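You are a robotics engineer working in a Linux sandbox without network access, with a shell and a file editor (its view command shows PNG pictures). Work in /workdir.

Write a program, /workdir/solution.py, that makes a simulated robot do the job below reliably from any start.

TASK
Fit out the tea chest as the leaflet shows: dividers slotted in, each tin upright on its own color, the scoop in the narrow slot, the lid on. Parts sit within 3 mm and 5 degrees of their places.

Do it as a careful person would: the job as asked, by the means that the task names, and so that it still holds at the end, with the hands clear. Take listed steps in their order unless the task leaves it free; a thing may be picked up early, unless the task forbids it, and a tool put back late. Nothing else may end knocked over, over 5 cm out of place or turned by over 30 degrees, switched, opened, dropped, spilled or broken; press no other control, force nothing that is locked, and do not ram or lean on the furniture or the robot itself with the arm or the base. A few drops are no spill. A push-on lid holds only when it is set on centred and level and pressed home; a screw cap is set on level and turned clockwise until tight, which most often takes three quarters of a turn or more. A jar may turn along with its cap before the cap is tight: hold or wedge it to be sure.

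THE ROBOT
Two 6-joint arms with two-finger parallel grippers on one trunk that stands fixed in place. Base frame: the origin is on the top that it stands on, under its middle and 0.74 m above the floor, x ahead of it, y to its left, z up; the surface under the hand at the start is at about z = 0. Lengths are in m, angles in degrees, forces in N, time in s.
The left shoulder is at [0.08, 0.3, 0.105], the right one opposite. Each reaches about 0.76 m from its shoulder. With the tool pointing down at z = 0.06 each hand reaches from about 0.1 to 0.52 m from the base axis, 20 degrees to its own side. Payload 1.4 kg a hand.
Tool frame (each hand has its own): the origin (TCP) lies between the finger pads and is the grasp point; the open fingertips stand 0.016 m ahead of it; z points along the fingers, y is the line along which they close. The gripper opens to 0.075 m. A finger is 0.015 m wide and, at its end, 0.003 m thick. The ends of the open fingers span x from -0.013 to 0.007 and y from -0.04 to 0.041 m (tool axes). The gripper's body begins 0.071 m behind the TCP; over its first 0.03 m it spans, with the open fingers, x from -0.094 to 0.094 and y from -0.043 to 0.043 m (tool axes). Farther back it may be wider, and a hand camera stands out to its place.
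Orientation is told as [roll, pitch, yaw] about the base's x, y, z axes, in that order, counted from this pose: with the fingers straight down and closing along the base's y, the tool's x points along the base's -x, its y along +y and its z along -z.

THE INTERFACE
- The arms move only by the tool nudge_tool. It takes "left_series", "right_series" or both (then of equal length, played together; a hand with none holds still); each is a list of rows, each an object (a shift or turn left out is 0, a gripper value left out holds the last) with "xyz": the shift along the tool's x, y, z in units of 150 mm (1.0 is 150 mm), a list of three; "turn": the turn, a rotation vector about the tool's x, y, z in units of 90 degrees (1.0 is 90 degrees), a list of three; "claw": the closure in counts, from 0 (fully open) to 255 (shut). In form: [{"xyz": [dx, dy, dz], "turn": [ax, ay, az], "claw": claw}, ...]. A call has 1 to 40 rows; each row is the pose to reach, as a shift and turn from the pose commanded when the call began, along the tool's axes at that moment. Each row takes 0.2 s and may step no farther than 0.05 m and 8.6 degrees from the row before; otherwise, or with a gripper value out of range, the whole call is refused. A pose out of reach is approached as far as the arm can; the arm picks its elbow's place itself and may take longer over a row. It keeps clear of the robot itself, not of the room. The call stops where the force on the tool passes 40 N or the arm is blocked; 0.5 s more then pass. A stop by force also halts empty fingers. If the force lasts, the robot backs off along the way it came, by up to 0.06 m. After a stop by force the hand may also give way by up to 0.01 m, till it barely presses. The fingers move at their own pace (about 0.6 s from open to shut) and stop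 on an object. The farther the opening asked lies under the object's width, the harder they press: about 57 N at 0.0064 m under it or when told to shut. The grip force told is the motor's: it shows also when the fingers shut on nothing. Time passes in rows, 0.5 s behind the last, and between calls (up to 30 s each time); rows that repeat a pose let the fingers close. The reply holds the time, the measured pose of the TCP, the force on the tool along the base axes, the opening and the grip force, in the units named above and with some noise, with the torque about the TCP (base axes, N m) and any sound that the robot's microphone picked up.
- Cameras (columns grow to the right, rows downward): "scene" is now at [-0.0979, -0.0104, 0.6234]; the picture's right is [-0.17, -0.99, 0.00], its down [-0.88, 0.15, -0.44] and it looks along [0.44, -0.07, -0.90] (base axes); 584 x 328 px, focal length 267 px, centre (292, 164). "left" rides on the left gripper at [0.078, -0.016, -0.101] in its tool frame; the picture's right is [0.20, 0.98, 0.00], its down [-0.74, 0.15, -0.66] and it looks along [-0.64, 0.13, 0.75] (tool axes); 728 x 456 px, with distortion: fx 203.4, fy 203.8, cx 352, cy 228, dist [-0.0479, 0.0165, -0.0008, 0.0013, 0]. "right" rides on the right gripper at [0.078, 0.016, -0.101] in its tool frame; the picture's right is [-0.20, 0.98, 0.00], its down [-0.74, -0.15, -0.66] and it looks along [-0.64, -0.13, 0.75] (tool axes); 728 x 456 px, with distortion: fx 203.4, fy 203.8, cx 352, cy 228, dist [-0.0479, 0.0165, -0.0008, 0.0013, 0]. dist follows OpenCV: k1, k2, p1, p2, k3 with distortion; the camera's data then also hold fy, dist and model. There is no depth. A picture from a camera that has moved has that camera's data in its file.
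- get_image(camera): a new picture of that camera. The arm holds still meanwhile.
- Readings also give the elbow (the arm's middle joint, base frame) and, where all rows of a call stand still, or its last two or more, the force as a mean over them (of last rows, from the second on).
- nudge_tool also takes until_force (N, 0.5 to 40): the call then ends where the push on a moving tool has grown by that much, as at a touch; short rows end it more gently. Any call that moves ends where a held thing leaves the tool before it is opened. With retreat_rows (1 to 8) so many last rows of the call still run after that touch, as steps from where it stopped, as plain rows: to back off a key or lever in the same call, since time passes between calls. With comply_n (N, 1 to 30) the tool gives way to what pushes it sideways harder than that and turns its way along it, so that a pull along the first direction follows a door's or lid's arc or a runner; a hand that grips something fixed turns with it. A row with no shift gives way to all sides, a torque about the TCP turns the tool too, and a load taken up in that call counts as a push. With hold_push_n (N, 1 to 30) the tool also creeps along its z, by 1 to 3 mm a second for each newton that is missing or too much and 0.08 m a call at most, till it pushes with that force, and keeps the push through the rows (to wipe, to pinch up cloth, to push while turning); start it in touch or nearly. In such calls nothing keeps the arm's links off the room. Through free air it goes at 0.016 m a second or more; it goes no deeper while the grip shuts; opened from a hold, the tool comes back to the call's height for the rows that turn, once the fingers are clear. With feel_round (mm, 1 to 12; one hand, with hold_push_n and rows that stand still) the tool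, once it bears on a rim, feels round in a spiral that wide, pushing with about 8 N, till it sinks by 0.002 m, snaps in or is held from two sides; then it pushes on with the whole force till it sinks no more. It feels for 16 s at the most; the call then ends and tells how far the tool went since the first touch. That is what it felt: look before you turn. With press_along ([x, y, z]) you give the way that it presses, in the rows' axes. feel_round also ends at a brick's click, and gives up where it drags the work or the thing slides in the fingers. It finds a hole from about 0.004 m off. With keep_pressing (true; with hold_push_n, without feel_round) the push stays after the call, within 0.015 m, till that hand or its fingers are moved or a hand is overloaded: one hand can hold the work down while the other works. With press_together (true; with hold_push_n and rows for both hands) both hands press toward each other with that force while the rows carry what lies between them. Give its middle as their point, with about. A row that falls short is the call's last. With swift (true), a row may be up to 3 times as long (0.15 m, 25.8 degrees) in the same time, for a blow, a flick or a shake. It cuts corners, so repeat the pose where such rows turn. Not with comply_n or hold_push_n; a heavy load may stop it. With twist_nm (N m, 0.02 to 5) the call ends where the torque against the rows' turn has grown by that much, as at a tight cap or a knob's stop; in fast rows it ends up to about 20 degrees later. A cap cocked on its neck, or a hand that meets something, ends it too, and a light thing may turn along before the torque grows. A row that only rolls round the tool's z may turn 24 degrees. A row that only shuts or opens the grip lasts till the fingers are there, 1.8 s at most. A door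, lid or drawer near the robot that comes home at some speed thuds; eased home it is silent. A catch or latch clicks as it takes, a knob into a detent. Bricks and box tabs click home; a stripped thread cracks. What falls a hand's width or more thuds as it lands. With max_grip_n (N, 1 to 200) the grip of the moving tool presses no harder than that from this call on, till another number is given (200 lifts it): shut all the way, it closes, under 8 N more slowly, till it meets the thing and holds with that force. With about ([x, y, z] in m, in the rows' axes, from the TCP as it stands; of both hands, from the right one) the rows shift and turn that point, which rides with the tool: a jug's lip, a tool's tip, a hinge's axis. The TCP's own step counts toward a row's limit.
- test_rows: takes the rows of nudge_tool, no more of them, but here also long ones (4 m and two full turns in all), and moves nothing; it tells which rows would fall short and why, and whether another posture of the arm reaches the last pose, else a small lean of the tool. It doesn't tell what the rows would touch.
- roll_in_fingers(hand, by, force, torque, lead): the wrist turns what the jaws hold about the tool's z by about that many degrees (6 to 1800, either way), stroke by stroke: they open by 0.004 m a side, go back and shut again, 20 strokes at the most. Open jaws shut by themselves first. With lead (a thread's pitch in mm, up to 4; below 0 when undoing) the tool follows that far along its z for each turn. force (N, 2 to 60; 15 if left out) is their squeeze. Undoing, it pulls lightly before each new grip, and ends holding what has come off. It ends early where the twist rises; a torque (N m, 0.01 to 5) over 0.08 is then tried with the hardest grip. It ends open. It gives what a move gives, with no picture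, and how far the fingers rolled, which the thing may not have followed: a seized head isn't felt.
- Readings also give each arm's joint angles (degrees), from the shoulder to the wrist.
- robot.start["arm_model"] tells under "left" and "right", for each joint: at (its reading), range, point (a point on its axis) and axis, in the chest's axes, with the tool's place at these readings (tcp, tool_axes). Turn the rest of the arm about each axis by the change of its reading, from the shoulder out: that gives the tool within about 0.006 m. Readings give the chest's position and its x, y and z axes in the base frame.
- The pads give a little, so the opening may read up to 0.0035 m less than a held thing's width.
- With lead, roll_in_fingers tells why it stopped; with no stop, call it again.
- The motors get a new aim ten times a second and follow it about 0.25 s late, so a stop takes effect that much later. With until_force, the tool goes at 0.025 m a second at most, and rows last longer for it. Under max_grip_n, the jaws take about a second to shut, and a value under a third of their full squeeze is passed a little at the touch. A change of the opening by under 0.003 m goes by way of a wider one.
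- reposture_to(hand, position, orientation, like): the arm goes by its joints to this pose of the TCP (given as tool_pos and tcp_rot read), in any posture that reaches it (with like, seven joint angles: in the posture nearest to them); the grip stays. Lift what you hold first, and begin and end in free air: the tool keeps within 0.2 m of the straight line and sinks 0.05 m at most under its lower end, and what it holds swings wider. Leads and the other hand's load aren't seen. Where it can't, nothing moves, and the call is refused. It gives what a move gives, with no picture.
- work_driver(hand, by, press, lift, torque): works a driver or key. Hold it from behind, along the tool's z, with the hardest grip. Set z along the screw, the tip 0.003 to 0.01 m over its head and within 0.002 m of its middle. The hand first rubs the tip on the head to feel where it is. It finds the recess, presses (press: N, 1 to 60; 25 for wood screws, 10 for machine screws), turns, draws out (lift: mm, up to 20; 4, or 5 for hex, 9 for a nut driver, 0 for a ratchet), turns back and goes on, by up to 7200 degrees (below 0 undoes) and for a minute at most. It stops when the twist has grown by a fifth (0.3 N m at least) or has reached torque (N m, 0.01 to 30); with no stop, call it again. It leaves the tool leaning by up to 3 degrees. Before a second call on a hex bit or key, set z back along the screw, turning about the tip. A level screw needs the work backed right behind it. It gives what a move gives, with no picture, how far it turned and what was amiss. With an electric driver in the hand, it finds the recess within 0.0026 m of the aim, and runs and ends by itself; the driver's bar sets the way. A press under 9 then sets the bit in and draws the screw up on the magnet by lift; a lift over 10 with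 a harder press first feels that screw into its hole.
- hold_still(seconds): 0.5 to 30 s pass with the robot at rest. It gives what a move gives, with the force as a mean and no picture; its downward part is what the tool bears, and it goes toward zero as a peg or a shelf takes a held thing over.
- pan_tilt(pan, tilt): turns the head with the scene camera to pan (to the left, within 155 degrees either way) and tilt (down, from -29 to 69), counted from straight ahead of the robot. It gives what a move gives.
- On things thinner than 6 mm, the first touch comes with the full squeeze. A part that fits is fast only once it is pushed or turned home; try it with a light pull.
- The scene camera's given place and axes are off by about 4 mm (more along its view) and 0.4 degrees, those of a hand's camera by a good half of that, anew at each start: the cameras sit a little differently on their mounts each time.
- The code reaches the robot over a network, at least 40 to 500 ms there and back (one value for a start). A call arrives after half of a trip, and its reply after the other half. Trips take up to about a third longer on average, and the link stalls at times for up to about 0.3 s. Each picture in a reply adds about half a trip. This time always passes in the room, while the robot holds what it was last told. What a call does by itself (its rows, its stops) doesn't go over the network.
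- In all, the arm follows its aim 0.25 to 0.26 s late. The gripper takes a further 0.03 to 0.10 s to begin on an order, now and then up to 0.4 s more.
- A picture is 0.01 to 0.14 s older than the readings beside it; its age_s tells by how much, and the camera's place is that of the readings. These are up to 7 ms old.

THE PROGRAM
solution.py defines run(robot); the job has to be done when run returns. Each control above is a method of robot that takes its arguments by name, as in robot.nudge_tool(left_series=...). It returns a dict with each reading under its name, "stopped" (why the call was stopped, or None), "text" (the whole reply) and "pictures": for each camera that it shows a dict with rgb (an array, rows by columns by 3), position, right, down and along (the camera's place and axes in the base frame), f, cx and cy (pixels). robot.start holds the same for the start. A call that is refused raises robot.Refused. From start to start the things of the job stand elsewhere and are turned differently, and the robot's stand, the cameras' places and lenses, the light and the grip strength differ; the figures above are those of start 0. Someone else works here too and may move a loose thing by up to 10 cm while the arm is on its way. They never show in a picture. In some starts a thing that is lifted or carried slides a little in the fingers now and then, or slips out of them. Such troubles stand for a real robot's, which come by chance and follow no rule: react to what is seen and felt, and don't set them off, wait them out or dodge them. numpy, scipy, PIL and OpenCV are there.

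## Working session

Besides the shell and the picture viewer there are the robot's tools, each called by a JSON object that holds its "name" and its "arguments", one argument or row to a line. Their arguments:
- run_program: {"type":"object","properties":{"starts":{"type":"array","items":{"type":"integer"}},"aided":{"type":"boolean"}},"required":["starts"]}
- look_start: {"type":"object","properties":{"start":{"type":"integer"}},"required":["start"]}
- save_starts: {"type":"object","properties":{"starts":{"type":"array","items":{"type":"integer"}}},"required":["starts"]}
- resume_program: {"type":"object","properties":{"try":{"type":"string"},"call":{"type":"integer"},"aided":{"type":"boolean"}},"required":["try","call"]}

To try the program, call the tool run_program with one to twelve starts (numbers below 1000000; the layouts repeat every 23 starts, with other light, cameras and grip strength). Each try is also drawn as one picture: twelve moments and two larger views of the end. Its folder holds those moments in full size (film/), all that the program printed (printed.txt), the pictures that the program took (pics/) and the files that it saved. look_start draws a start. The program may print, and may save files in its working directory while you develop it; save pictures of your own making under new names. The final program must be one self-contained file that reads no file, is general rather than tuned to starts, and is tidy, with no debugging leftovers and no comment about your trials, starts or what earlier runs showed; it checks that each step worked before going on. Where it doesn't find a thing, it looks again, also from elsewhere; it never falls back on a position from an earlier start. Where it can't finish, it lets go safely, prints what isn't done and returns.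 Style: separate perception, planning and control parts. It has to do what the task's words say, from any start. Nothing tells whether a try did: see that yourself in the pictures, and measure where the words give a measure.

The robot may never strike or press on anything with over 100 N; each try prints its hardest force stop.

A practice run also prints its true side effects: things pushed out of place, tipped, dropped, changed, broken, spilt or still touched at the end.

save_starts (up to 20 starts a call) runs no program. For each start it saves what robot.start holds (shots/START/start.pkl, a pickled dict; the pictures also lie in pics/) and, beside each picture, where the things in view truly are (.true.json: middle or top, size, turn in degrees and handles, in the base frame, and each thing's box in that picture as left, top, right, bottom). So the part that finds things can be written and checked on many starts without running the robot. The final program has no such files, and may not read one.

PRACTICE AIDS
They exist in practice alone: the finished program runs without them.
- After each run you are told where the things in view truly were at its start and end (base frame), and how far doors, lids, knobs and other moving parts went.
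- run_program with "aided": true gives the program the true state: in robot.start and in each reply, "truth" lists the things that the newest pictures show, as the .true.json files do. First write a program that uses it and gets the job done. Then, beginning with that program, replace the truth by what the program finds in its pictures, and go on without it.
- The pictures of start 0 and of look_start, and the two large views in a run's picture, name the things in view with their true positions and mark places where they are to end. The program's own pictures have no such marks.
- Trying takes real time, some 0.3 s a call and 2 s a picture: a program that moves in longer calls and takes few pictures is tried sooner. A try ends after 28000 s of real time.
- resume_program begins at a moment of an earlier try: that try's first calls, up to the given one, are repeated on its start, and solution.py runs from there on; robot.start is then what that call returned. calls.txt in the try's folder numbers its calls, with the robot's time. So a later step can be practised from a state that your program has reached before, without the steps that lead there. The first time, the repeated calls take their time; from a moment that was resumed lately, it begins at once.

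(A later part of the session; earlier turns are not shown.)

```bash
cd /workdir; cat src/0_head.py src/1_parts.py src/1b_things.py
```

```text
"""Fits out the tea chest: dividers, tins, scoop and lid, in the leaflet's order.

The scene camera finds the things roughly.  Every grasp and every fit is then steered by a hand
camera, which measures the part and the chest in the same picture, so that the errors of the
arm's readings drop out.  Poses are 4 x 4 matrices in the base frame; lengths are in metres.
"""
from collections import namedtuple
from functools import cached_property

import cv2
import numpy as np
from scipy.spatial.transform import Rotation

# ======================================================================================
# Geometry
# ======================================================================================

X, Y, Z = np.eye(3)
DEG = np.pi / 180
TOOL_DOWN = np.diag([-1.0, 1.0, -1.0])


def pose(rotation=None, position=None):
    result = np.eye(4)
    if rotation is not None:
        result[:3, :3] = rotation
    if position is not None:
        result[:3, 3] = position
    return result


def turn(vector):
    """Rotation matrix of a rotation vector."""
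    return Rotation.from_rotvec(vector).as_matrix()


def turn_of(frame):
    """Rotation vector of a pose."""
    return Rotation.from_matrix(frame[:3, :3]).as_rotvec()


def upright(x=0.0, y=0.0, z=0.0, yaw=0.0):
    c, s = np.cos(yaw), np.sin(yaw)
    return np.array([[c, -s, 0, x], [s, c, 0, y], [0, 0, 1, z], [0, 0, 0, 1.0]])


def yaw_of(frame):
    return np.arctan2(frame[1, 0], frame[0, 0])


def lean_of(frame):
    """Angle between a pose's z axis and the vertical."""
    return np.arccos(np.clip(frame[2, 2], -1, 1))


def inverse(frame):
    return pose(frame[:3, :3].T, -frame[:3, :3].T @ frame[:3, 3])


def carry(frame, points):
    """Points given in a frame, expressed in that frame's parent."""
    return np.asarray(points) @ frame[:3, :3].T + frame[:3, 3]


def shifted(frame, offset):
    return pose(frame[:3, :3], frame[:3, 3] + offset)


def blend(start, end, share):
    """The pose that lies a share of the way from start to end."""
    rotation = start[:3, :3] @ turn(share * turn_of(inverse(start) @ end))
    return pose(rotation, start[:3, 3] + share * (end[:3, 3] - start[:3, 3]))


def gap_between(a, b):
    """Distance and angle between two poses."""
    return np.linalg.norm(a[:3, 3] - b[:3, 3]), np.linalg.norm(turn_of(inverse(a) @ b))


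def stray(points, a, b):
    """How far apart sideways the points of a thing lie at two of its poses."""
    return np.linalg.norm((carry(a, points) - carry(b, points))[:, :2], axis=1).max()


def nearest_rotation(matrix):
    u, _, v = np.linalg.svd(matrix)
    return u @ v


def grid(xs, ys, zs):
    return np.stack(np.meshgrid(xs, ys, zs, indexing="ij"), -1).reshape(-1, 3).astype(float)


def circle(radius, z, count=48):
    angles = np.arange(count) * 2 * np.pi / count
    return np.stack([radius * np.cos(angles), radius * np.sin(angles), np.full(count, z)], 1)


def box(x0, x1, y0, y1, z0, z1):
    return np.sort([[x0, y0, z0], [x1, y1, z1]], 0)


def corners(solid):
    return grid(*solid.T)


def ramp(values, low, high):
    return np.clip((values - low) / (high - low), 0, 1)

# ======================================================================================
# What the things look like.  Each has its origin in the middle of its foot.
# ======================================================================================

FLOOR, LEDGE, RIM = 0.008, 0.039, 0.046      # heights in the chest
PITCH, CELLS_Y, SLOT_Y = 0.057, 0.022, -0.0587
TIN_RADIUS, TIN_TOP, TIN_HEIGHT = 0.0235, 0.0219, 0.060      # the top's radius is that of its colour
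DIVIDER_HEIGHT, DIVIDER_HALF = 0.038, 0.0025
REST_PITCH, REST_TOP = 0.036, 0.008
LID_TOP, KNOB_TOP, KNOB_RADIUS = 0.0415, 0.064, 0.011
HANDLE_HALF, HANDLE_TOP, BOWL = 0.0065, 0.017, 0.019      # the scoop's bowl begins at that x

# The leaflet's cells, as (column, row), in the order of its steps.
CELLS = {"blue": (1, 1), "green": (0, 1), "red": (-1, 1),
         "black": (1, -1), "purple": (0, -1), "yellow": (-1, -1)}

# Mixes of red, green and blue (relative to the table) in which a thing stands out.  Those of the
# colours are zero or less for the table, for steel and for white.
PALE = np.array([1, 1, 1]) / 3
TINTS = {"red": np.array([0.9, -0.5, -0.4]), "green": np.array([-0.85, 1.0, -0.2]),
         "blue": np.array([-0.9, 0.0, 0.66]), "yellow": np.array([0.4, 0.4, -0.8]),
         "purple": np.array([0.2, -1.0, 0.68]), "black": -PALE,
         "scoop": np.array([1.0, 0.1, -1.1])}
IN_SHADOW = 0.6      # leniency for edges that a shadow can turn from light to dark


def cell_centre(colour):
    column, row = CELLS[colour]
    return np.array([column * PITCH, CELLS_Y + row * PITCH / 2])


def line(start, end, side, tint=PALE, leniency=0.0, spacing=0.004):
    """Samples of a straight edge, one row each: place, direction, the side on which the tint is
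    stronger, the tint, and how much any other change of colour counts as well."""
    start, end = np.array(start, float), np.array(end, float)
    length = np.linalg.norm(end - start)
    along = (end - start) / length
    count = int(length / spacing) + 1
    trim = min(0.0015, length / 3)
    steps = np.linspace(trim, length - trim, count) if count > 1 else np.array([length / 2])
    rest = np.tile(np.r_[along, side, tint, leniency], (count, 1))
    return np.hstack([start + steps[:, None] * along, rest])


def rectangle(x, y, z, half_x, half_y, tint=PALE, leniency=0.0):
    """A level outline whose inside has more of the tint."""
    return np.vstack(
        [line([x - half_x, y + s * half_y, z], [x + half_x, y + s * half_y, z], -s * Y, tint, leniency)
         for s in (-1, 1)] +
        [line([x + s * half_x, y - half_y, z], [x + s * half_x, y + half_y, z], -s * X, tint, leniency)
         for s in (-1, 1)])


def loop(points, tint, side=None, spacing=0.003):
    """A level, closed curve that has more of the tint inside, or on the given side."""
    points = np.vstack([points, points[:1]])
    ends = np.r_[0, np.cumsum(np.linalg.norm(np.diff(points, axis=0), axis=1))]
    marks = np.linspace(0, ends[-1], round(ends[-1] / spacing), endpoint=False)
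    places = np.column_stack([np.interp(marks, ends, column) for column in points.T])
    along = np.roll(places, -1, 0) - np.roll(places, 1, 0)
    along /= np.linalg.norm(along, axis=1, keepdims=True)
    sides = np.cross(Z, along) if side is None else np.tile(side, (len(places), 1))
    return np.hstack([places, along, sides, np.tile(np.r_[tint, 0], (len(places), 1))])


def oval(x0, x1, half_y, z, corner):
    """Points round a level rectangle with round corners."""
    rim = carry(upright(yaw=np.pi / 32), circle(corner, z, 32))
    rim[:, 0] += np.where(rim[:, 0] > 0, x1 - corner, x0 + corner)
    rim[:, 1] += np.where(rim[:, 1] > 0, half_y - corner, corner - half_y)
    return rim


def rounded_block(x0, x1, half_y, height, corner, bevels):
    """Points on a block with round corners and softened lower and upper edges."""
    rims = []
    for angle in np.linspace(0, np.pi / 2, 4):
        for bevel, face, way in zip(bevels, (0, height), (1, -1)):
            inset, rise = bevel * (1 - np.sin(angle)), bevel * (1 - np.cos(angle))
            rims.append(oval(x0 + inset, x1 - inset, half_y - inset, face + way * rise, corner - inset))
    return np.vstack(rims)


class Shape:
    """A thing's look: fixed edges, rounded lumps (points, tint) whose outlines depend on the
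    view, and the boxes that hide its edges."""

    def __init__(self, edges=(), lumps=(), solids=()):
        self.edges = np.vstack([np.zeros((0, 13)), *edges])
        self.lumps = list(lumps)
        self.solids = np.array(solids).reshape(-1, 2, 3)

    def moved(self, frame):
        """The same shape set into another by a pose that turns it by quarter turns only."""
        edges = self.edges.copy()
        edges[:, :3] = carry(frame, edges[:, :3])
        edges[:, 3:6] = edges[:, 3:6] @ frame[:3, :3].T
        edges[:, 6:9] = edges[:, 6:9] @ frame[:3, :3].T
        return Shape([edges], [(carry(frame, points), tint) for points, tint in self.lumps],
                     [np.sort(carry(frame, solid), 0) for solid in self.solids])

    def __add__(self, other):
        return Shape([self.edges, other.edges], self.lumps + other.lumps,
                     [*self.solids, *other.solids])


def chest_shape(filled=()):
    """The chest; the patches of the filled cells are covered."""
    inner, back, front, groove = 0.0832, 0.0767, -0.0327, 0.003
    lip_x, lip_y, slot_half = 0.0899, 0.0834, 0.018
    top = RIM - 0.0004
    edges = [rectangle(0, 0, top, lip_x, lip_y),
             rectangle(0, 0, LEDGE, 0.095, 0.0885, -PALE),
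             rectangle(0, 0, 0, 0.095, 0.0885, -PALE),
             rectangle(0, SLOT_Y, top, inner, slot_half, -PALE)]
    for colour in CELLS:
        if colour not in filled:
            edges += [rectangle(*cell_centre(colour), FLOOR, 0.0222, 0.0222),
                      rectangle(*cell_centre(colour), FLOOR, 0.0195, 0.0195, -PALE)]
    walls = [(s * X, s * inner * X, Y, [front, CELLS_Y, back]) for s in (-1, 1)]
    walls += [(s * Y, y * Y, X, [-inner, -PITCH / 2, PITCH / 2, inner])
              for s, y in ((1, back), (-1, front))]
    for out, face, along, stops in walls:
        for i, (a, b) in enumerate(zip(stops, stops[1:])):
            a, b = a + groove * (i > 0), b - groove * (i < len(stops) - 2)
            edges.append(line(face + a * along + top * Z, face + b * along + top * Z, out))
        for stop in stops[1:-1]:
            for s in (-1, 1):
                mouth = face + (stop + s * groove) * along + top * Z
                edges += [line(mouth, mouth + 0.004 * out, s * along),
                          line(mouth, mouth - 0.033 * Z, s * along)]
    solids = [box(-0.095, 0.095, -0.0885, 0.0885, 0, FLOOR),
              box(-lip_x, lip_x, back, lip_y, 0, top),
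              box(-lip_x, lip_x, SLOT_Y + slot_half, front, 0, top),
              box(-lip_x, lip_x, -lip_y, SLOT_Y - slot_half, 0, top)]
    for s in (-1, 1):
        solids += [box(s * inner, s * lip_x, -lip_y, lip_y, 0, top),
                   box(s * lip_x, s * 0.095, -0.0885, 0.0885, 0, LEDGE),
                   box(-0.095, 0.095, s * lip_y, s * 0.0885, 0, LEDGE)]
    return Shape(edges, solids=solids)


def divider_shape(half_length, top_notches=(), bottom_notches=()):
    """On top, a darker strip of end grain shows at each end and beside each notch."""
    half, top, notch, grain = DIVIDER_HALF, DIVIDER_HEIGHT, 0.0029, 0.00125

    def pieces(notches):
        stops = [-half_length] + [x + s * notch for x in notches for s in (-1, 1)] + [half_length]
        return list(zip(stops[::2], stops[1::2]))

    def across(x, side):
        return line([x, -half, top], [x, half, top], side * X, PALE, IN_SHADOW, 0.002)

    edges, solids = [], [box(-half_length, half_length, -half, half, top / 2 - 0.001, top / 2 + 0.001)]
    for a, b in pieces(top_notches):
        edges += [line([a, s * half, top], [b, s * half, top], -s * Y, PALE, IN_SHADOW, 0.002) for s in (-1, 1)]
        edges += [across(x + s * inset, s) for x, s in ((a, 1), (b, -1)) for inset in (0, grain)]
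        solids.append(box(a, b, -half, half, top / 2, top))
    for a, b in pieces(bottom_notches):
        edges += [line([a, s * half, 0], [b, s * half, 0], Z, leniency=1) for s in (-1, 1)]
        solids.append(box(a, b, -half, half, 0, top / 2))
    for x in bottom_notches:
        edges += [across(x + s * (notch + inset), s * side) for s in (-1, 1) for inset, side in ((0, -1), (grain, 1))]
    return Shape(edges, solids=solids)


def rest_shape():
    edges = [rectangle(0, 0, z, 0.055, 0.05, -PALE, IN_SHADOW) for z in (0.001, REST_TOP - 0.001)]
    return Shape(edges, solids=[box(-0.055, 0.055, -0.05, 0.05, 0, REST_TOP - 0.001)])


def tin_shape(colour):
    """The colour shows on top, and between the steel of the cap and that of the foot."""
    rings = [(TIN_TOP, TIN_HEIGHT, None), (0.0234, 0.0445, -Z), (0.0233, 0.0048, Z)]
    core = [box(-x, x, -y, y, 0, TIN_HEIGHT - 0.001) for x, y, _ in circle(TIN_RADIUS + 0.0002, 0, 32)[1:8]]
    return Shape([loop(circle(radius, z, 96), TINTS[colour], side) for radius, z, side in rings], solids=core)


def scoop_shape():
    tint = TINTS["scoop"]
    handle = rounded_block(-0.075, BOWL + 0.004, HANDLE_HALF, HANDLE_TOP, 0.0035, (0.003, 0.0007))
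    bowl = rounded_block(BOWL, 0.075, 0.015, 0.018, 0.0125, (0.0085, 0.0003))
    return Shape([loop(oval(BOWL + 0.0026, 0.0726, 0.0125, 0.0184, 0.011), -PALE)], [(handle, tint), (bowl, tint)])


def lid_shape():
    edges = [rectangle(0, 0, LID_TOP, 0.0713, 0.0648),
             rectangle(0, 0, 0.04, 0.095, 0.0885, leniency=1),
             rectangle(0, 0, 0, 0.095, 0.0885, -PALE)]
    return Shape(edges, solids=[box(-0.095, 0.095, -0.0885, 0.0885, 0, 0.04)])


# A pattern lists likenesses, each with a weight and the spots where it is expected.


def frame_spots(half_x, half_y, z, count=9):
    xs, ys = np.linspace(-half_x, half_x, count), np.linspace(-half_y, half_y, count)
    return np.vstack([grid(xs, [-half_y, half_y], [z]), grid([-half_x, half_x], ys[1:-1], [z])])


def chest_pattern(filled=()):
    pattern = [("bright", 0.6, frame_spots(0.087, 0.081, RIM)),
               ("bright", 0.2, grid(np.linspace(-0.07, 0.07, 8), [-0.0367], [RIM])),
               ("bright", -0.6, frame_spots(0.094, 0.088, LEDGE + 0.002)),
               ("bright", -0.2, grid(np.linspace(-0.07, 0.07, 8), [SLOT_Y], [RIM]))]
    for colour in CELLS:
        spots = circle(0.016, FLOOR + TIN_HEIGHT * (colour in filled), 8)
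        pattern.append((colour, 0.17, spots + np.r_[cell_centre(colour), 0]))
    return pattern


def divider_pattern(rows, foot):
    """Dividers that stand side by side at a height, each given by its half length and its y."""
    top = foot + DIVIDER_HEIGHT
    tops = np.vstack([grid(np.arange(0.004 - half, half, 0.009), [y], [top]) for half, y in rows])
    ends = np.vstack([grid([-half - 0.014, -half - 0.007, half + 0.007, half + 0.014], [y], [top])
                      for half, y in rows])
    return [("bright", 1.3, tops), ("bright", -1.0, np.vstack([tops + 0.008 * Y, tops - 0.008 * Y])),
            ("bright", -0.3, ends), ("maple", 0.2, tops)]


def rest_pattern(rows):
    plate = grid(np.linspace(-0.048, 0.048, 6), [-0.046, -0.018, 0.018, 0.046], [REST_TOP])
    if rows:
        return divider_pattern(rows, REST_TOP) + [("walnut", 0.3, plate)]
    return [("walnut", 1.0, plate), ("walnut", -1.0, frame_spots(0.064, 0.059, REST_TOP))]


def tin_pattern(colour):
    """A tin's top: a white label between two segments of its colour."""
    label = grid(np.linspace(-0.013, 0.013, 5), [-0.002, 0.002], [TIN_HEIGHT])
    segments = np.vstack([grid([-0.009, 0, 0.009], [-0.014, 0.014], [TIN_HEIGHT]),
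                          grid([0], [-0.018, 0.018], [TIN_HEIGHT])])
    contrast = {"black": 0.7, "yellow": 0.1}.get(colour, 0.3)
    return [("bright", contrast, label), ("bright", -contrast, segments), (colour, 1.1 - contrast, segments),
< truncated lines 345-350 >
... [-0.015, 0.015], [0.008])
    around = np.vstack([grid(bowl, [-0.025, 0.025], [0.008]), grid([-0.085, 0.085], [-0.004, 0, 0.004], [0.008])])
    return [("warm", 0.9, grid(handle, [-0.002, 0.002], [0.012])), ("warm", -0.9, flanks),
            ("warm", 0.55, grid(bowl, [-0.011, 0, 0.011], [0.012])), ("warm", -0.55, around),
            ("table", 0.25, grid(handle, [-0.025, 0.025], [0]))]


def lid_pattern():
    inlay, border = frame_spots(0.066, 0.0595, LID_TOP), frame_spots(0.077, 0.0705, LID_TOP)
    return [("bright", 0.6, inlay), ("bright", -0.6, border), ("maple", 0.2, inlay), ("walnut", 0.3, border),
            ("walnut", 0.2, frame_spots(0.089, 0.0825, 0.04))]


def leaflet_pattern():
    def on_sheet(ys, zs):
        spots = grid([0], ys, zs)
        return spots + 0.5 * spots[:, 2:] * X

    across, up = np.linspace(-0.18, 0.18, 12), np.linspace(0.02, 0.16, 6)
    return [("white", 0.4, on_sheet(across, [0.012])), ("white", -0.4, grid([-0.012], across, [0])),
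            ("white", 0.6, on_sheet([-0.2, -0.19, 0.19, 0.2], up)),
            ("white", -0.6, on_sheet([-0.232, -0.222, 0.222, 0.232], up))]


# A finger's section at several depths along the tool: (z, thickness, least x, greatest x).
FINGER = [(0.016, 0.003, -0.008, 0.007), (-0.010, 0.0078, -0.027, 0.008),
          (-0.050, 0.024, -0.062, 0.009), (-0.072, 0.025, -0.094, 0.009)]
HAND_BODY = box(-0.094, 0.012, -0.047, 0.047, -0.105, -0.065)
HAND_MOTOR = box(-0.078, -0.010, -0.034, 0.034, -0.20, -0.105)
HAND_CAMERA = box(0.062, 0.100, -0.036, 0.036, -0.125, -0.088)


def finger_pieces(opening):
    """The corner points of the convex pieces of both fingers, in the tool frame."""
    pieces = []
    for side in (-1, 1):
        sections = [grid([x0, x1], [side * opening / 2, side * (opening / 2 + thick)], [z])
                    for z, thick, x0, x1 in FINGER]
        pieces += [np.vstack(pair) for pair in zip(sections, sections[1:])]
    return pieces


def finger_shape(side):
    """The outline of the open fingers as the camera of that hand sees it."""
    lines = [([-0.0432, 0.0376, -0.046], [-0.0076, 0.0376, 0.016], Y),
             ([-0.0424, -0.0374, -0.0362], [-0.0069, -0.0374, 0.012], -Y),
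             ([-0.002, 0.0277, -0.0706], [-0.002, 0.0013, -0.0706], -Z)]
    for s in (-1, 1):
        lines += [([0.007, s * 0.0424, -0.009], [0.007, s * 0.0604, -0.053], -s * Y),
                  ([0.007, s * 0.04, 0.0098], [0.007, s * 0.04285, -0.006], -s * Y)]
    mirror = np.array([1, -side, 1])
    return Shape([line(mirror * a, mirror * b, mirror * dark, -PALE, spacing=0.002) for a, b, dark in lines])


def finger_points(opening):
    depths = [0.016, 0.012, 0.008, 0.004, 0, -0.005, -0.01, -0.016, -0.023, -0.031, -0.04, -0.05, -0.06]
    table = np.array(FINGER[::-1])
    points = []
    for z in depths:
        thick, x0, x1 = (np.interp(z, table[:, 0], column) for column in table.T[1:])
        ys = np.outer([-1, 1], [opening / 2, opening / 2 + thick]).ravel()
        points.append(grid(np.linspace(x0, x1, 4), ys, [z]))
    return np.vstack(points)


def hull_points(solid, spacing):
    """Points on the faces of a box."""
    points = grid(*[np.linspace(a, b, int(np.ceil((b - a) / spacing)) + 1) for a, b in solid.T])
    return points[np.isclose(points[:, None], solid).any((1, 2))]


HAND_POINTS = np.vstack([hull_points(solid, 0.04) for solid in (HAND_BODY, HAND_MOTOR, HAND_CAMERA)])
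ARM_RADIUS = 0.035


def block(solid, rounding=0.0):
    """A box with rounded upright edges, as middle, half sizes and that radius."""
    return np.r_[solid.mean(0), np.ptp(solid, axis=0) / 2, rounding]


def post(radius, z0, z1):
    return block(box(-radius, radius, -radius, radius, z0, z1), radius)


TRUNK = [(upright(), np.array([post(0.025, 0, 0.7), post(0.045, 0, 0.05)]))] + [
    (upright(0.06, y), np.array([post(0.042, 0, 0.14), block(box(-0.036, 0.036, -0.1, 0.1, -0.01, 0.004))]))
    for y in (-0.3, 0.3)]
# The robot keeps a hand out of these boxes round its arms' feet, and its fingers that far from the upper arm.
KEEP_OUT = [(upright(0.06, y), np.array([block(box(-0.044, 0.044, -0.108, 0.108, -0.01, 0.053))])) for y in (-0.3, 0.3)]
KEEP_OFF = 0.049

# ======================================================================================
# The things of the job
# ======================================================================================


class Thing:
    """Something on the table.  What stands in it (parts with their seats) moves along with it.

    A search for its pattern tries the given yaws.  From one score on the thing is likely to be there,
    and from another, to which its edges add, it is sure to be.  A fit of its shape in a new place
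    needs enough support, and is checked against its lookalike poses.  A slim thing doesn't tell its
    own distance and lean well.
    """

    yaws, likely, sure, errors = np.radians(range(0, 360, 4)), 0.85, 1.27, (0.0005, 0.3 * DEG)
    turns, lookalikes, enough, slim = (0,), [], 0.55, False
    name = shape = pattern = blocks = landmarks = None

    def __init__(self):
        self.pose = None
        self.contents = {}
        self.measured = None      # where a hand's camera last found it
        self.refuted = []      # places where it was sought in vain since then

    @property
    def top(self):
        return (self.blocks[:, 2] + self.blocks[:, 5]).max()

    def move_to(self, frame):
        self.pose = frame
        for part, seat in self.contents.items():
            part.pose = None if frame is None else frame @ seat @ part.offset
            part.measured = part.measured if frame is None else part.pose

    def alike(self, frame):
        """Of the poses that look like the given one, the one turned most like the thing's."""
        return max((frame @ upright(yaw=yaw) for yaw in self.turns), key=lambda f: f[:3, 0] @ self.pose[:3, 0])

    def bodies(self, frame):
        """Points on each of the thing's blocks."""
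        return [carry(frame, row[:3] + (np.vstack([circle(row[6], z, 12) for z in (-row[5], 0, row[5])]) if row[6]
                                        else hull_points(np.array([-row[3:6], row[3:6]]), 0.02)))
                for row in self.blocks]

    def outline(self, frame):
        return np.vstack(self.bodies(frame))


class Chest(Thing):
    name, errors = "chest", (0.0006, 0.25 * DEG, 0.0006, 0.15 * DEG)
    blocks = np.array([block(solid) for solid in chest_shape().solids])

    @property
    def tins(self):
        return [part for part in self.contents if isinstance(part, Tin)]

    @property
    def shape(self):
        return sum((part.shape.moved(seat) for part, seat in self.contents.items() if isinstance(part, Divider)),
                   chest_shape([tin.colour for tin in self.tins]))

    @property
    def landmarks(self):
        """The tops of its tins, which can be picked out from much farther off than its own edges."""
        tops = [loop(carry(self.contents[tin] @ tin.offset, circle(TIN_TOP, TIN_HEIGHT)), TINTS[tin.colour])
                for tin in self.tins]
        return Shape(tops) if len(tops) > 1 else None

    @property
    def walls(self):
        """The boxes that hide what goes into it."""
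        return np.vstack([self.shape.solids] + [tin.shape.moved(tin.seat).solids for tin in self.tins])

    @property
    def pattern(self):
        return chest_pattern([tin.colour for tin in self.tins])

    @property
    def sure(self):
        return 1.2 - 0.03 * len(self.tins)


class Rest(Thing):
    name, yaws, errors = "divider rest", np.radians(range(0, 360, 2)), (0.001, 0.5 * DEG)
    sure, enough = 1.2, 0.45
    blocks = np.array([block(box(-0.055, 0.055, -0.05, 0.05, 0, REST_TOP))]
                      + [block(box(s * 0.032, s * 0.05, -0.045, 0.045, 0, 0.02)) for s in (-1, 1)])

    @property
    def shape(self):
        return sum((part.shape.moved(seat) for part, seat in self.contents.items()), rest_shape())

    @property
    def lookalikes(self):
        """It looks much the same when turned about the middle of what stands in it."""
        rows = [seat[1, 3] for seat in self.contents.values()]
        return [upright(0, min(rows) + max(rows), 0, np.pi)] if rows else []

    @property
    def pattern(self):
        return rest_pattern([(part.half_length, seat[1, 3]) for part, seat in self.contents.items()])


class Leaflet(Thing):
    name, yaws, pattern = "leaflet", np.radians(range(-12, 13, 3)), leaflet_pattern()
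    blocks = np.array([block(box(0.5 * z, 0.19, -0.21, 0.21, z, z + 0.03)) for z in np.arange(0, 0.26, 0.03)])


class Part(Thing):
    """A thing that goes into the chest, where it sinks by its depth into its seat.

    It looks the same after each of its turns.  The fingers come to it with the given opening and
    find it that wide.  Play is how well it must be lined up to go in.
    Give is how far it may slide in the fingers (shifts and turns in the tool's axes), and trust
    the weight of each new look at it there.  Leeway is how far it may lie from its seat (in its
    own axes), and tolerance how far it is left lying.
    """

    turns, depth, rise, relay_cost = (0, np.pi), RIM - FLOOR, 0.045, 2.5
    jitter, trust, tolerance = 0.8, 0.0, 0.002
    give = np.array([0.004, 0.00005, 0.004, 0.05 * DEG, 5 * DEG, 0.05 * DEG])
    leeway = np.array([0.002, 0.002, 0.0002, 0.2 * DEG, 0.2 * DEG, 2 * DEG])
    seat = width = opening = play = None
    offset = upright()      # from its seat in the chest or the rest, as measured last

    def is_home(self):
        distance, angle = gap_between(self.offset, upright())
        return distance < self.tolerance and angle < 3 * DEG

    def set_grips(self, x, z, yaws, tilts):
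        """Tool poses with their costs.  The middle of the fingers' last 16 mm is at (x, 0, z);
        the hand's camera is toward the yaw, and the hand leans that way by the tilt."""
        self.grips = np.array([upright(x, 0, z, yaw * DEG) @ pose(turn(tilt * DEG * Y) @ np.diag([1.0, -1, -1]))
                               @ pose(position=-0.008 * Z) for yaw in yaws for tilt in tilts])
        self.grip_costs = [(tilt / (24 if tilt > 0 else 16)) ** 2 for _ in yaws for tilt in tilts]


class Divider(Part):
    width, opening, play = 2 * DIVIDER_HALF, 0.028, 0.002
    jitter, tolerance, relay_cost, enough, slim = 0.3, 0.0025, 12, 0.4, True
    errors, lookalikes = (0.008, 5 * DEG), [upright(y=y) for y in (-0.0035, 0.0035)]
    leeway = np.array([0.002, 0.001, 0.0001, DEG, 0.05 * DEG, DEG])

    def __init__(self, name, half_length, grip_x, seat, **notches):
        super().__init__()
        self.name, self.half_length, self.seat = name, half_length, seat
        self.shape, self.pattern = divider_shape(half_length, **notches), divider_pattern([(half_length, 0)], 0)
        self.blocks = np.array([block(box(-half_length, half_length, -DIVIDER_HALF, DIVIDER_HALF,
                                          0, DIVIDER_HEIGHT))])
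        self.set_grips(grip_x, DIVIDER_HEIGHT - 0.016, [0], range(-24, 37, 6))


class Tin(Part):
    width, opening, play, trust = 2 * TIN_RADIUS, 0.068, 0.0013, 0.5
    turns, yaws, errors = tuple(np.radians(range(0, 360, 15))), np.radians(range(0, 180, 15)), (0.001, DEG)
    blocks = np.array([post(TIN_RADIUS, 0, TIN_HEIGHT)])
    upper_part = np.vstack([circle(TIN_RADIUS, z, 16) for z in (0.035, TIN_HEIGHT)])

    def __init__(self, colour):
        super().__init__()
        self.name, self.colour, self.seat = colour + " tin", colour, upright(*cell_centre(colour), FLOOR)
        self.shape, self.pattern = tin_shape(colour), tin_pattern(colour)
        self.sure = {"black": 1.27, "yellow": 1.2}.get(colour, 1.1)
        self.set_grips(0, TIN_HEIGHT - 0.009, [0], range(-12, 49, 6))


class Scoop(Part):
    name, shape, pattern, likely = "scoop", scoop_shape(), scoop_pattern(), 0.91
    width, opening, play, slim = 2 * HANDLE_HALF, 0.036, 0.002, True
    turns, seat, errors, rise = (0,), upright(0, SLOT_Y, FLOOR), (0.002, 3 * DEG), 0.072
    blocks = np.array([block(box(-0.075, BOWL, -HANDLE_HALF, HANDLE_HALF, 0, HANDLE_TOP)),
                       block(box(BOWL, 0.075, -0.015, 0.015, 0, 0.018))])

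    def __init__(self):
        super().__init__()
        self.set_grips(0, 0.0155, [0, 180], range(-12, 31, 6))


class Lid(Part):
    name, shape, pattern, likely, sure = "lid", lid_shape(), lid_pattern(), 0.95, 1.4
    width, opening = 2 * KNOB_RADIUS, 0.05
    yaws, seat, depth = np.radians(range(0, 180, 4)), upright(0, 0, LEDGE), FLOOR + TIN_HEIGHT - LEDGE
    lookalikes, relay_cost = [upright(yaw=np.pi / 2)], 6
    give = np.array([0.003, 0.001, 0.003, 2 * DEG, 3 * DEG, 3 * DEG])
    blocks = np.array([block(box(-0.095, 0.095, -0.0885, 0.0885, 0, LID_TOP)), post(KNOB_RADIUS, LID_TOP, KNOB_TOP)])

    def __init__(self):
        super().__init__()
        self.set_grips(0, KNOB_TOP - 0.009, range(0, 180, 30), range(-8, 33, 8))

    def is_home(self):
        """A lid that lies level and below the top of the lip is held in place by it."""
        x, y, z = self.offset[:3, 3]
        return z < 0.0025 and lean_of(self.offset) < 1.3 * DEG and np.hypot(x, y) < 0.007


class Workplace:
    """All things, as far as their places are known."""

    def __init__(self):
        self.chest, self.rest, self.leaflets = Chest(), Rest(), []
        self.dividers = [Divider("long divider", 0.086, 0, upright(0, CELLS_Y, FLOOR),
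                                 top_notches=(-PITCH / 2, PITCH / 2))]
        self.dividers += [Divider(f"{order} short divider", 0.0575, -0.02,
                                  upright(s * PITCH / 2, CELLS_Y, FLOOR, np.pi / 2), bottom_notches=(0,))
                          for order, s in (("first", -1), ("second", 1))]
        self.rest.contents = {part: upright(0, (1 - i) * REST_PITCH, REST_TOP)
                              for i, part in enumerate(self.dividers)}
        self.tins = [Tin(colour) for colour in CELLS]
        self.scoop, self.lid = Scoop(), Lid()
        self.parts = self.dividers + self.tins + [self.scoop, self.lid]

    def others(self, skip=None):
        """The things whose places are known."""
        return [thing for thing in (self.chest, self.rest, *self.leaflets, *self.parts)
                if thing is not skip and thing.pose is not None]

    def obstacles(self, skip=None):
        """Things count where they are known to be, or else where they were measured last."""
        things = (self.chest, self.rest, *self.leaflets, *self.parts)
        places = [(thing.measured if thing.pose is None else thing.pose, thing.blocks)
                  for thing in things if thing is not skip]
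        return [(frame, blocks) for frame, blocks in places if frame is not None]

    def holder(self, part):
        """The chest or the rest that a part stands in, else the part itself."""
        return next((thing for thing in (self.chest, self.rest) if part in thing.contents), part)
```

```bash
cd /workdir; cat src/4_control.py
```

```text
# ======================================================================================
# Control
# ======================================================================================


class Setback(Exception):
    """A step didn't go as it should."""


class Lost(Setback):
    """A thing isn't where it was thought to be."""

    def __init__(self, thing):
        super().__init__(f"the {thing.name} isn't where it was")
        self.thing = thing


class BadGrip(Setback):
    """The part in the hand had better be taken anew."""


class Arm:
    """Moves one arm.  Its aim runs ahead of its readings by a lag, which friction causes."""

    FRICTION = np.radians([0.1, 0.25, 0.2, 0.33, 0.42, 0.46])
    SLACK = np.radians([0.9, 1.2, 1.0, 1.6, 1.6, 2.2])
    STIFFNESS = np.array([80, 80, 80, 12, 10, 10])
    OPEN = 0.075

    def __init__(self, robot, side):
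        self.robot, self.side, self.name = robot, side, "left" if side > 0 else "right"
        self.calibration = Calibration(side)
        self.nominal, self.linkage = self.calibration.nominal, self.calibration.linkage
        self.lag, self.heading = np.zeros(6), np.ones(6)
        self.part = self.held = None      # what it holds, and that part's pose in the tool frame
        self.survey = None      # readings, and the chest's pose in the tool frame at them
        self.note(robot.start)
        self.aim, self.aim_known = self.reading, False

    @property
    def joints(self):
        return self.reading + self.calibration.offsets

    @property
    def intended(self):
        """The pose that the present aim stands for."""
        return self.linkage.tool(self.aim + self.calibration.offsets - self.lag)

    @property
    def tool(self):
        return self.linkage.tool(self.joints)

    @property
    def surveyed_chest(self):
        """Near the posture of the survey, this is exact with respect to the hand."""
        reading, in_tool = self.survey
        return self.linkage.tool(reading + self.calibration.offsets) @ in_tool

    @property
    def load(self):
        """Points on what it holds, in the tool frame."""
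        return None if self.part is None else self.part.outline(self.held)

    @property
    def is_empty(self):
        return self.part is None or self.width < self.part.width - 0.004

    def note(self, reply):
        rotation = Rotation.from_euler("xyz", reply[self.name + "_tcp_rot"], degrees=True).as_matrix()
        self.reading = self.nominal.posture(pose(rotation @ TOOL_DOWN, reply[self.name + "_tool_pos"]))
        self.width = reply[self.name + "_width"]

    def regain_aim(self):
        """Gives the arm an aim in absolute terms, from which its later steps count."""
        joints = self.nominal.raised(self.reading, 0.01)
        tool = self.nominal.tool(joints)
        angles = Rotation.from_matrix(tool[:3, :3] @ TOOL_DOWN).as_euler("xyz", degrees=True)
        try:
            self.note(self.robot.reposture_to(hand=self.name, position=tool[:3, 3].tolist(),
                                              orientation=angles.tolist()))
            self.aim = joints
        except self.robot.Refused:
            self.aim = self.reading
        self.aim_known = True

    def send(self, aims, opening=None, **options):
        """Runs through aims for the joints, one a row."""
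        for first in range(0, len(aims), 40):
            chunk = np.clip(aims[first:first + 40], self.nominal.limits[0] + DEG, self.nominal.limits[1] - DEG)
            print("   CLIPPED", np.degrees(np.abs(chunk - aims[first:first + 40]).max(0)).round(1)) if np.abs(chunk - aims[first:first + 40]).max() > 0.5 * DEG else None  #DBG
            steps = inverse(self.nominal.tool(self.aim)) @ self.nominal.tools(chunk)
            rows = [{"xyz": (step[:3, 3] / 0.15).tolist(), "turn": (turn_of(step) / (90 * DEG)).tolist()}
                    for step in steps]
            if opening is not None:
                rows[0]["claw"] = int(np.clip(round(255 * (1 - opening / self.OPEN)), 0, 255))
            try:
                reply = self.robot.nudge_tool(**{self.name + "_series": rows}, **options)
            except self.robot.Refused as refusal:
                raise Setback(f"a move of the {self.name} arm was refused: {refusal}") from refusal
            self.note(reply)
            self.aim = chunk[-1]
            if reply["stopped"] or "out of reach" in reply["text"]:
                self.aim, self.aim_known = self.reading, "is now the measured" in reply["text"]
                self.lag = np.zeros(6)
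                if not reply["stopped"]:
                    self.linkage.barred.append(self.joints)
                if "until_force" not in options or not reply["stopped"]:
                    raise Setback(f"the {self.name} arm was stopped: {reply['stopped'] or 'out of reach'}")
                print("   touch:", reply["stopped"])  #DBG
                break
        if self.part is not None and self.is_empty:
            raise Setback(f"the {self.part.name} slipped out")

    def aim_for(self, joints):
        return joints - self.calibration.offsets + self.lag

    def set_fingers(self, opening):
        self.send([self.aim] * 2, opening)

    def head(self, heading):
        """Shifts the lag of the joints that turn back, to help them over their friction."""
        self.lag = self.lag + (heading - self.heading) * self.FRICTION
        self.heading = heading

    def follow(self, path, opening=None):
        """Goes along postures in free air, and closes in on the last."""
        self.lag = self.heading * self.FRICTION
        self.close_in(self.linkage.tool(path[-1]), path[1:-1], opening, 0.75)

    def close_in(self, goal, lead=(), opening=None, learning=0.4):
        """Comes down to a pose with each joint from the same side as before, so that friction
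        and play leave the same error each time, and that error is allowed for."""
        joints = self.linkage.posture(goal)
        rise = self.linkage.raised(joints, 0.008) - joints
        self.head(np.where([0, 1, 1, 1, 0, 0] * rise > 0, -1, 1))
        aim, back = self.aim_for(joints), -self.heading * np.maximum(np.abs(rise), self.SLACK)
        rows = paced(self.linkage, [self.aim, *[self.aim_for(row) + back for row in lead], aim + back],
                     0.03 if self.part else 0.042)[1:]
        self.send([*rows, *[aim + share * back for share in (1, 0.5, 0.2, 0, 0, 0)]], opening)
        self.lag = self.lag + learning * (self.aim - self.reading - self.lag)

    def glide(self, *goals, stride=0.008, **options):
        """Goes straight from pose to pose."""
        aims = []
        for start, goal in zip((self.intended, *goals), goals):
            line = np.array([blend(start, goal, share) for share in np.linspace(0, 1, 9)])
            joints = paced(self.linkage, self.linkage.postures(line), stride)
            for before, after in zip(joints, joints[1:]):
                self.head(np.where(np.abs(after - before) > 0.04 * DEG, np.sign(after - before), self.heading))
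                aims.append(self.aim_for(after))
        self.send(aims + aims[-1:], **options)

    def weave(self, goals, pushes, point):
        """Runs through poses that go to and fro, which frees the joints of their lag.  At each, a
        point of the tool also pushes with a force on whatever holds it back."""
        self.lag, self.heading = np.zeros(6), np.zeros(6)
        aims = []
        for joints, push in zip(self.linkage.postures(np.array(goals)), pushes):
            places = spread_over(self.linkage.tools(joints + 1e-4 * np.eye(7, 6)), point[None])[:, 0]
            aims.append(self.aim_for(joints) + (places[:6] - places[6]) @ push / 1e-4 / self.STIFFNESS)
        self.send(aims)

    def rise(self, height):
        """Goes straight up, as far as the wrist lets it."""
        self.glide(self.linkage.tool(self.linkage.raised(self.joints, height)))


class Fitting:
    """Steers the part in a hand into its seat, by that hand's camera.  Heights count from the seat."""

    HOVER = 0.0012

    def __init__(self, arm, eyes, chest, seat):
        self.arm, self.eyes, self.chest, self.seat, self.part = arm, eyes, chest, seat, arm.part
        self.seen = chest.pose
        outline = self.part.outline(upright())
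        self.foot = outline[outline[:, 2] < 0.001]

    def check_grip(self):
        view = self.eyes.hand_view(self.arm)
        if not self.eyes.locate_held(self.arm, view):
            raise BadGrip(f"the {self.part.name} can't be seen in the fingers")
        return view

    def look(self):
        self.seen = self.eyes.locate(self.arm, self.check_grip(), self.chest)

    def glance(self):
        """Looks while the part is in the chest.  What is hidden then is taken to be as it was."""
        view = self.eyes.hand_view(self.arm)
        self.eyes.locate_held(self.arm, view)
        try:
            self.seen = self.eyes.locate(self.arm, view, self.chest, (0, 0.01))
        except Lost:
            self.seen = self.chest.pose
            print("   blind")  #DBG

    def report(self, tag, height):  #DBG
        e = inverse(self.seen @ shifted(self.seat, height * Z)) @ self.arm.tool @ self.arm.held  #DBG
        print("  ", tag, (e[:3, 3] * 1000).round(2), np.degrees(turn_of(e)).round(2), "top", round((self.errors()[:, 2].max() - height) * 1000, 1), "chest", (self.chest.pose[:2, 3] * 1000).round(1), round(yaw_of(self.chest.pose) / DEG, 1))  #DBG

    def goal(self, height):
        return self.seen @ shifted(self.seat, height * Z) @ inverse(self.arm.held)

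    def offset(self):
        """The part's pose, counted from its seat."""
        return inverse(self.seen @ self.seat) @ self.arm.tool @ self.arm.held

    def errors(self):
        """How far the points of the part's foot are from their places, along the part's axes."""
        return carry(self.offset(), self.foot) - self.foot

    def has_sunk(self, height):
        self.glance()
        self.report("sink %.0f" % (height * 1000), height)  #DBG
        return self.errors()[:, 2].max() < height + 0.004

    def line_up(self, goal):
        """Comes to a pose over the mouth; goal gives that pose by what was seen last."""
        for _ in range(5):
            self.arm.close_in(goal())
            self.look()
            self.report("line", self.part.depth + 0.006)  #DBG
            if stray(carry(self.arm.held, self.foot), self.arm.tool, goal()) < self.part.play:
                break

    def enter(self):
        self.line_up(lambda: self.goal(self.part.depth + 0.006))
        return self.sink(self.part.depth - 0.008, 0.002)

    def sink(self, height, stride=0.004):
        self.arm.glide(self.goal(height), stride=stride, until_force=20)
        return self.has_sunk(height)

    def go_down(self):
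        """Lowers the part to just above the floor, and shifts it to the middle of its seat.  It is let
        go there, as a last move down would take it off the middle again."""
        if not self.sink(self.HOVER):
            return False
        for _ in range(8):
            error = self.offset()[:3, 3] - self.HOVER * Z
            if np.linalg.norm(error[:2]) < 0.0012 and error[2] < 0.0012:
                break
            self.arm.glide(shifted(self.arm.intended, -0.7 * (self.seen @ self.seat)[:3, :3] @ error), stride=0.002)
            self.glance()
            self.report("centre", self.HOVER)  #DBG
        return True

    def lift_out(self):
        """Levels the part where it is, so that it can't jam, and draws it out."""
        self.arm.glide(self.goal(self.errors()[:, 2].max()), self.goal(self.part.depth + 0.016), stride=0.004)
        self.look()

    def insert(self):
        self.arm.close_in(self.goal(self.part.depth + 0.022))
        self.look()
        for _ in range(5):
            if self.enter() and self.go_down():
                return
            self.lift_out()
        raise BadGrip(f"the {self.part.name} doesn't go in")


class DividerFitting(Fitting):
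    """The joints stick and slip by more than the play of a groove, so the grooves have to guide.
    The end under the camera dips into the chest and feels along the wall for its groove.  While it
    stays pressed in there, the other end comes down and wags till it drops into its own."""

    DIP, BACK, PUSH = 0.0065, 0.007, 1.35

    def slanted(self, near, far, along=0.0, across=0.0, wag=0.0):
        """The tool's pose with the divider's ends at two heights over the rim."""
        half = self.part.half_length
        slant = pose(turn(np.arcsin((far - near) / (2 * half)) * Y), [half + along, across, self.part.depth + near])
        return (self.seen @ self.seat @ upright(yaw=wag / half) @ slant @ upright(-half)
                @ inverse(self.arm.held))

    def feel(self, stages, cycles, rows):
        """Weaves through stages: a share of the time, the first three arguments of slanted, the
        amplitudes of the other two, and the push toward the near end."""
        shares = np.linspace(0, 1, rows + 1)[1:]
        steps = np.column_stack([np.interp(shares, np.array(stages)[:, 0], column)
                                 for column in np.array(stages).T[1:]])
        steps[:, 3:5] *= np.sin(2 * np.pi * cycles * shares)[:, None]
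        self.arm.weave([self.slanted(*step[:5]) for step in steps], steps[:, 5:] * (self.seen @ self.seat)[:3, 0],
                       carry(self.arm.held, self.part.half_length * X))

    def enter(self):
        dip, back, push = self.DIP, self.BACK, self.PUSH
        self.line_up(lambda: self.slanted(0.006, 0.024, -back))
        self.feel([(0.0, 0.006, 0.024, -back, 0, 0, 0), (0.15, -dip, 0.012, -back, 0, 0, 0),
                   (0.35, -dip, 0.012, 0, 0.002, 0, 0.3 * push), (0.8, -dip, 0.012, 0, 0.009, 0, push),
                   (0.95, -dip, 0.012, 0, 0, 0, push)], 4, 40)
        self.glance()
        near = carry(self.offset(), self.part.half_length * X) - self.part.half_length * X
        print("   near end", (near * 1000).round(1), np.degrees(turn_of(self.offset())).round(1))  #DBG
        if near[0] < -0.0028 or near[2] > self.part.depth - 0.003:
            return False
        self.feel([(0.0, -dip, 0.012, 0, 0, 0, push), (0.15, -dip, 0.002, 0, 0, 0.001, push),
                   (0.75, -dip, -0.004, 0, 0, 0.0026, push), (0.95, -0.008, -0.008, 0, 0, 0, 0)], 4, 40)
        return self.has_sunk(self.part.depth - 0.008)

    def go_down(self):
        if not (self.sink(0.012) and self.sink(0.002)):
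            return False
        self.arm.glide(shifted(self.arm.intended, -(self.offset()[2, 3] + 0.001) * Z), stride=0.002)
        return True


class LidFitting(Fitting):
    """The lid hides the chest from the hand's camera, so it is set on by touch: one corner dips
    outside the chest's lip and is drawn against it, and then the lid is laid flat."""

    CORNER = np.array([1, 1, 0]) / np.sqrt(2)

    def look(self):
        self.check_grip()
        self.seen = self.arm.surveyed_chest

    def dipped(self, height, outward, tilt):
        dip = pose(turn(tilt * DEG * np.cross(Z, self.CORNER)), self.seat[:3, 3] + height * Z + outward * self.CORNER)
        return self.seen @ dip @ pose(self.seat[:3, :3]) @ inverse(self.arm.held)

    def insert(self):
        self.arm.close_in(self.goal(self.part.depth + 0.012))
        self.look()
        for _ in range(2):
            self.arm.close_in(self.dipped(0.02, 0.005, 3.3))
        self.look()
        self.report("hover", 0.02)  #DBG
        if self.offset()[2, 3] > 0.026:
            raise BadGrip("the lid doesn't go over the tins")
        for stage in ((0.0095, 0.005, 3.3), (0.0095, -0.005, 3.3), (0.002, -0.005, 0), (-0.003, -0.002, 0)):
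            self.arm.glide(self.dipped(*stage), stride=0.002)
            self.report("stage", 0)  #DBG
```

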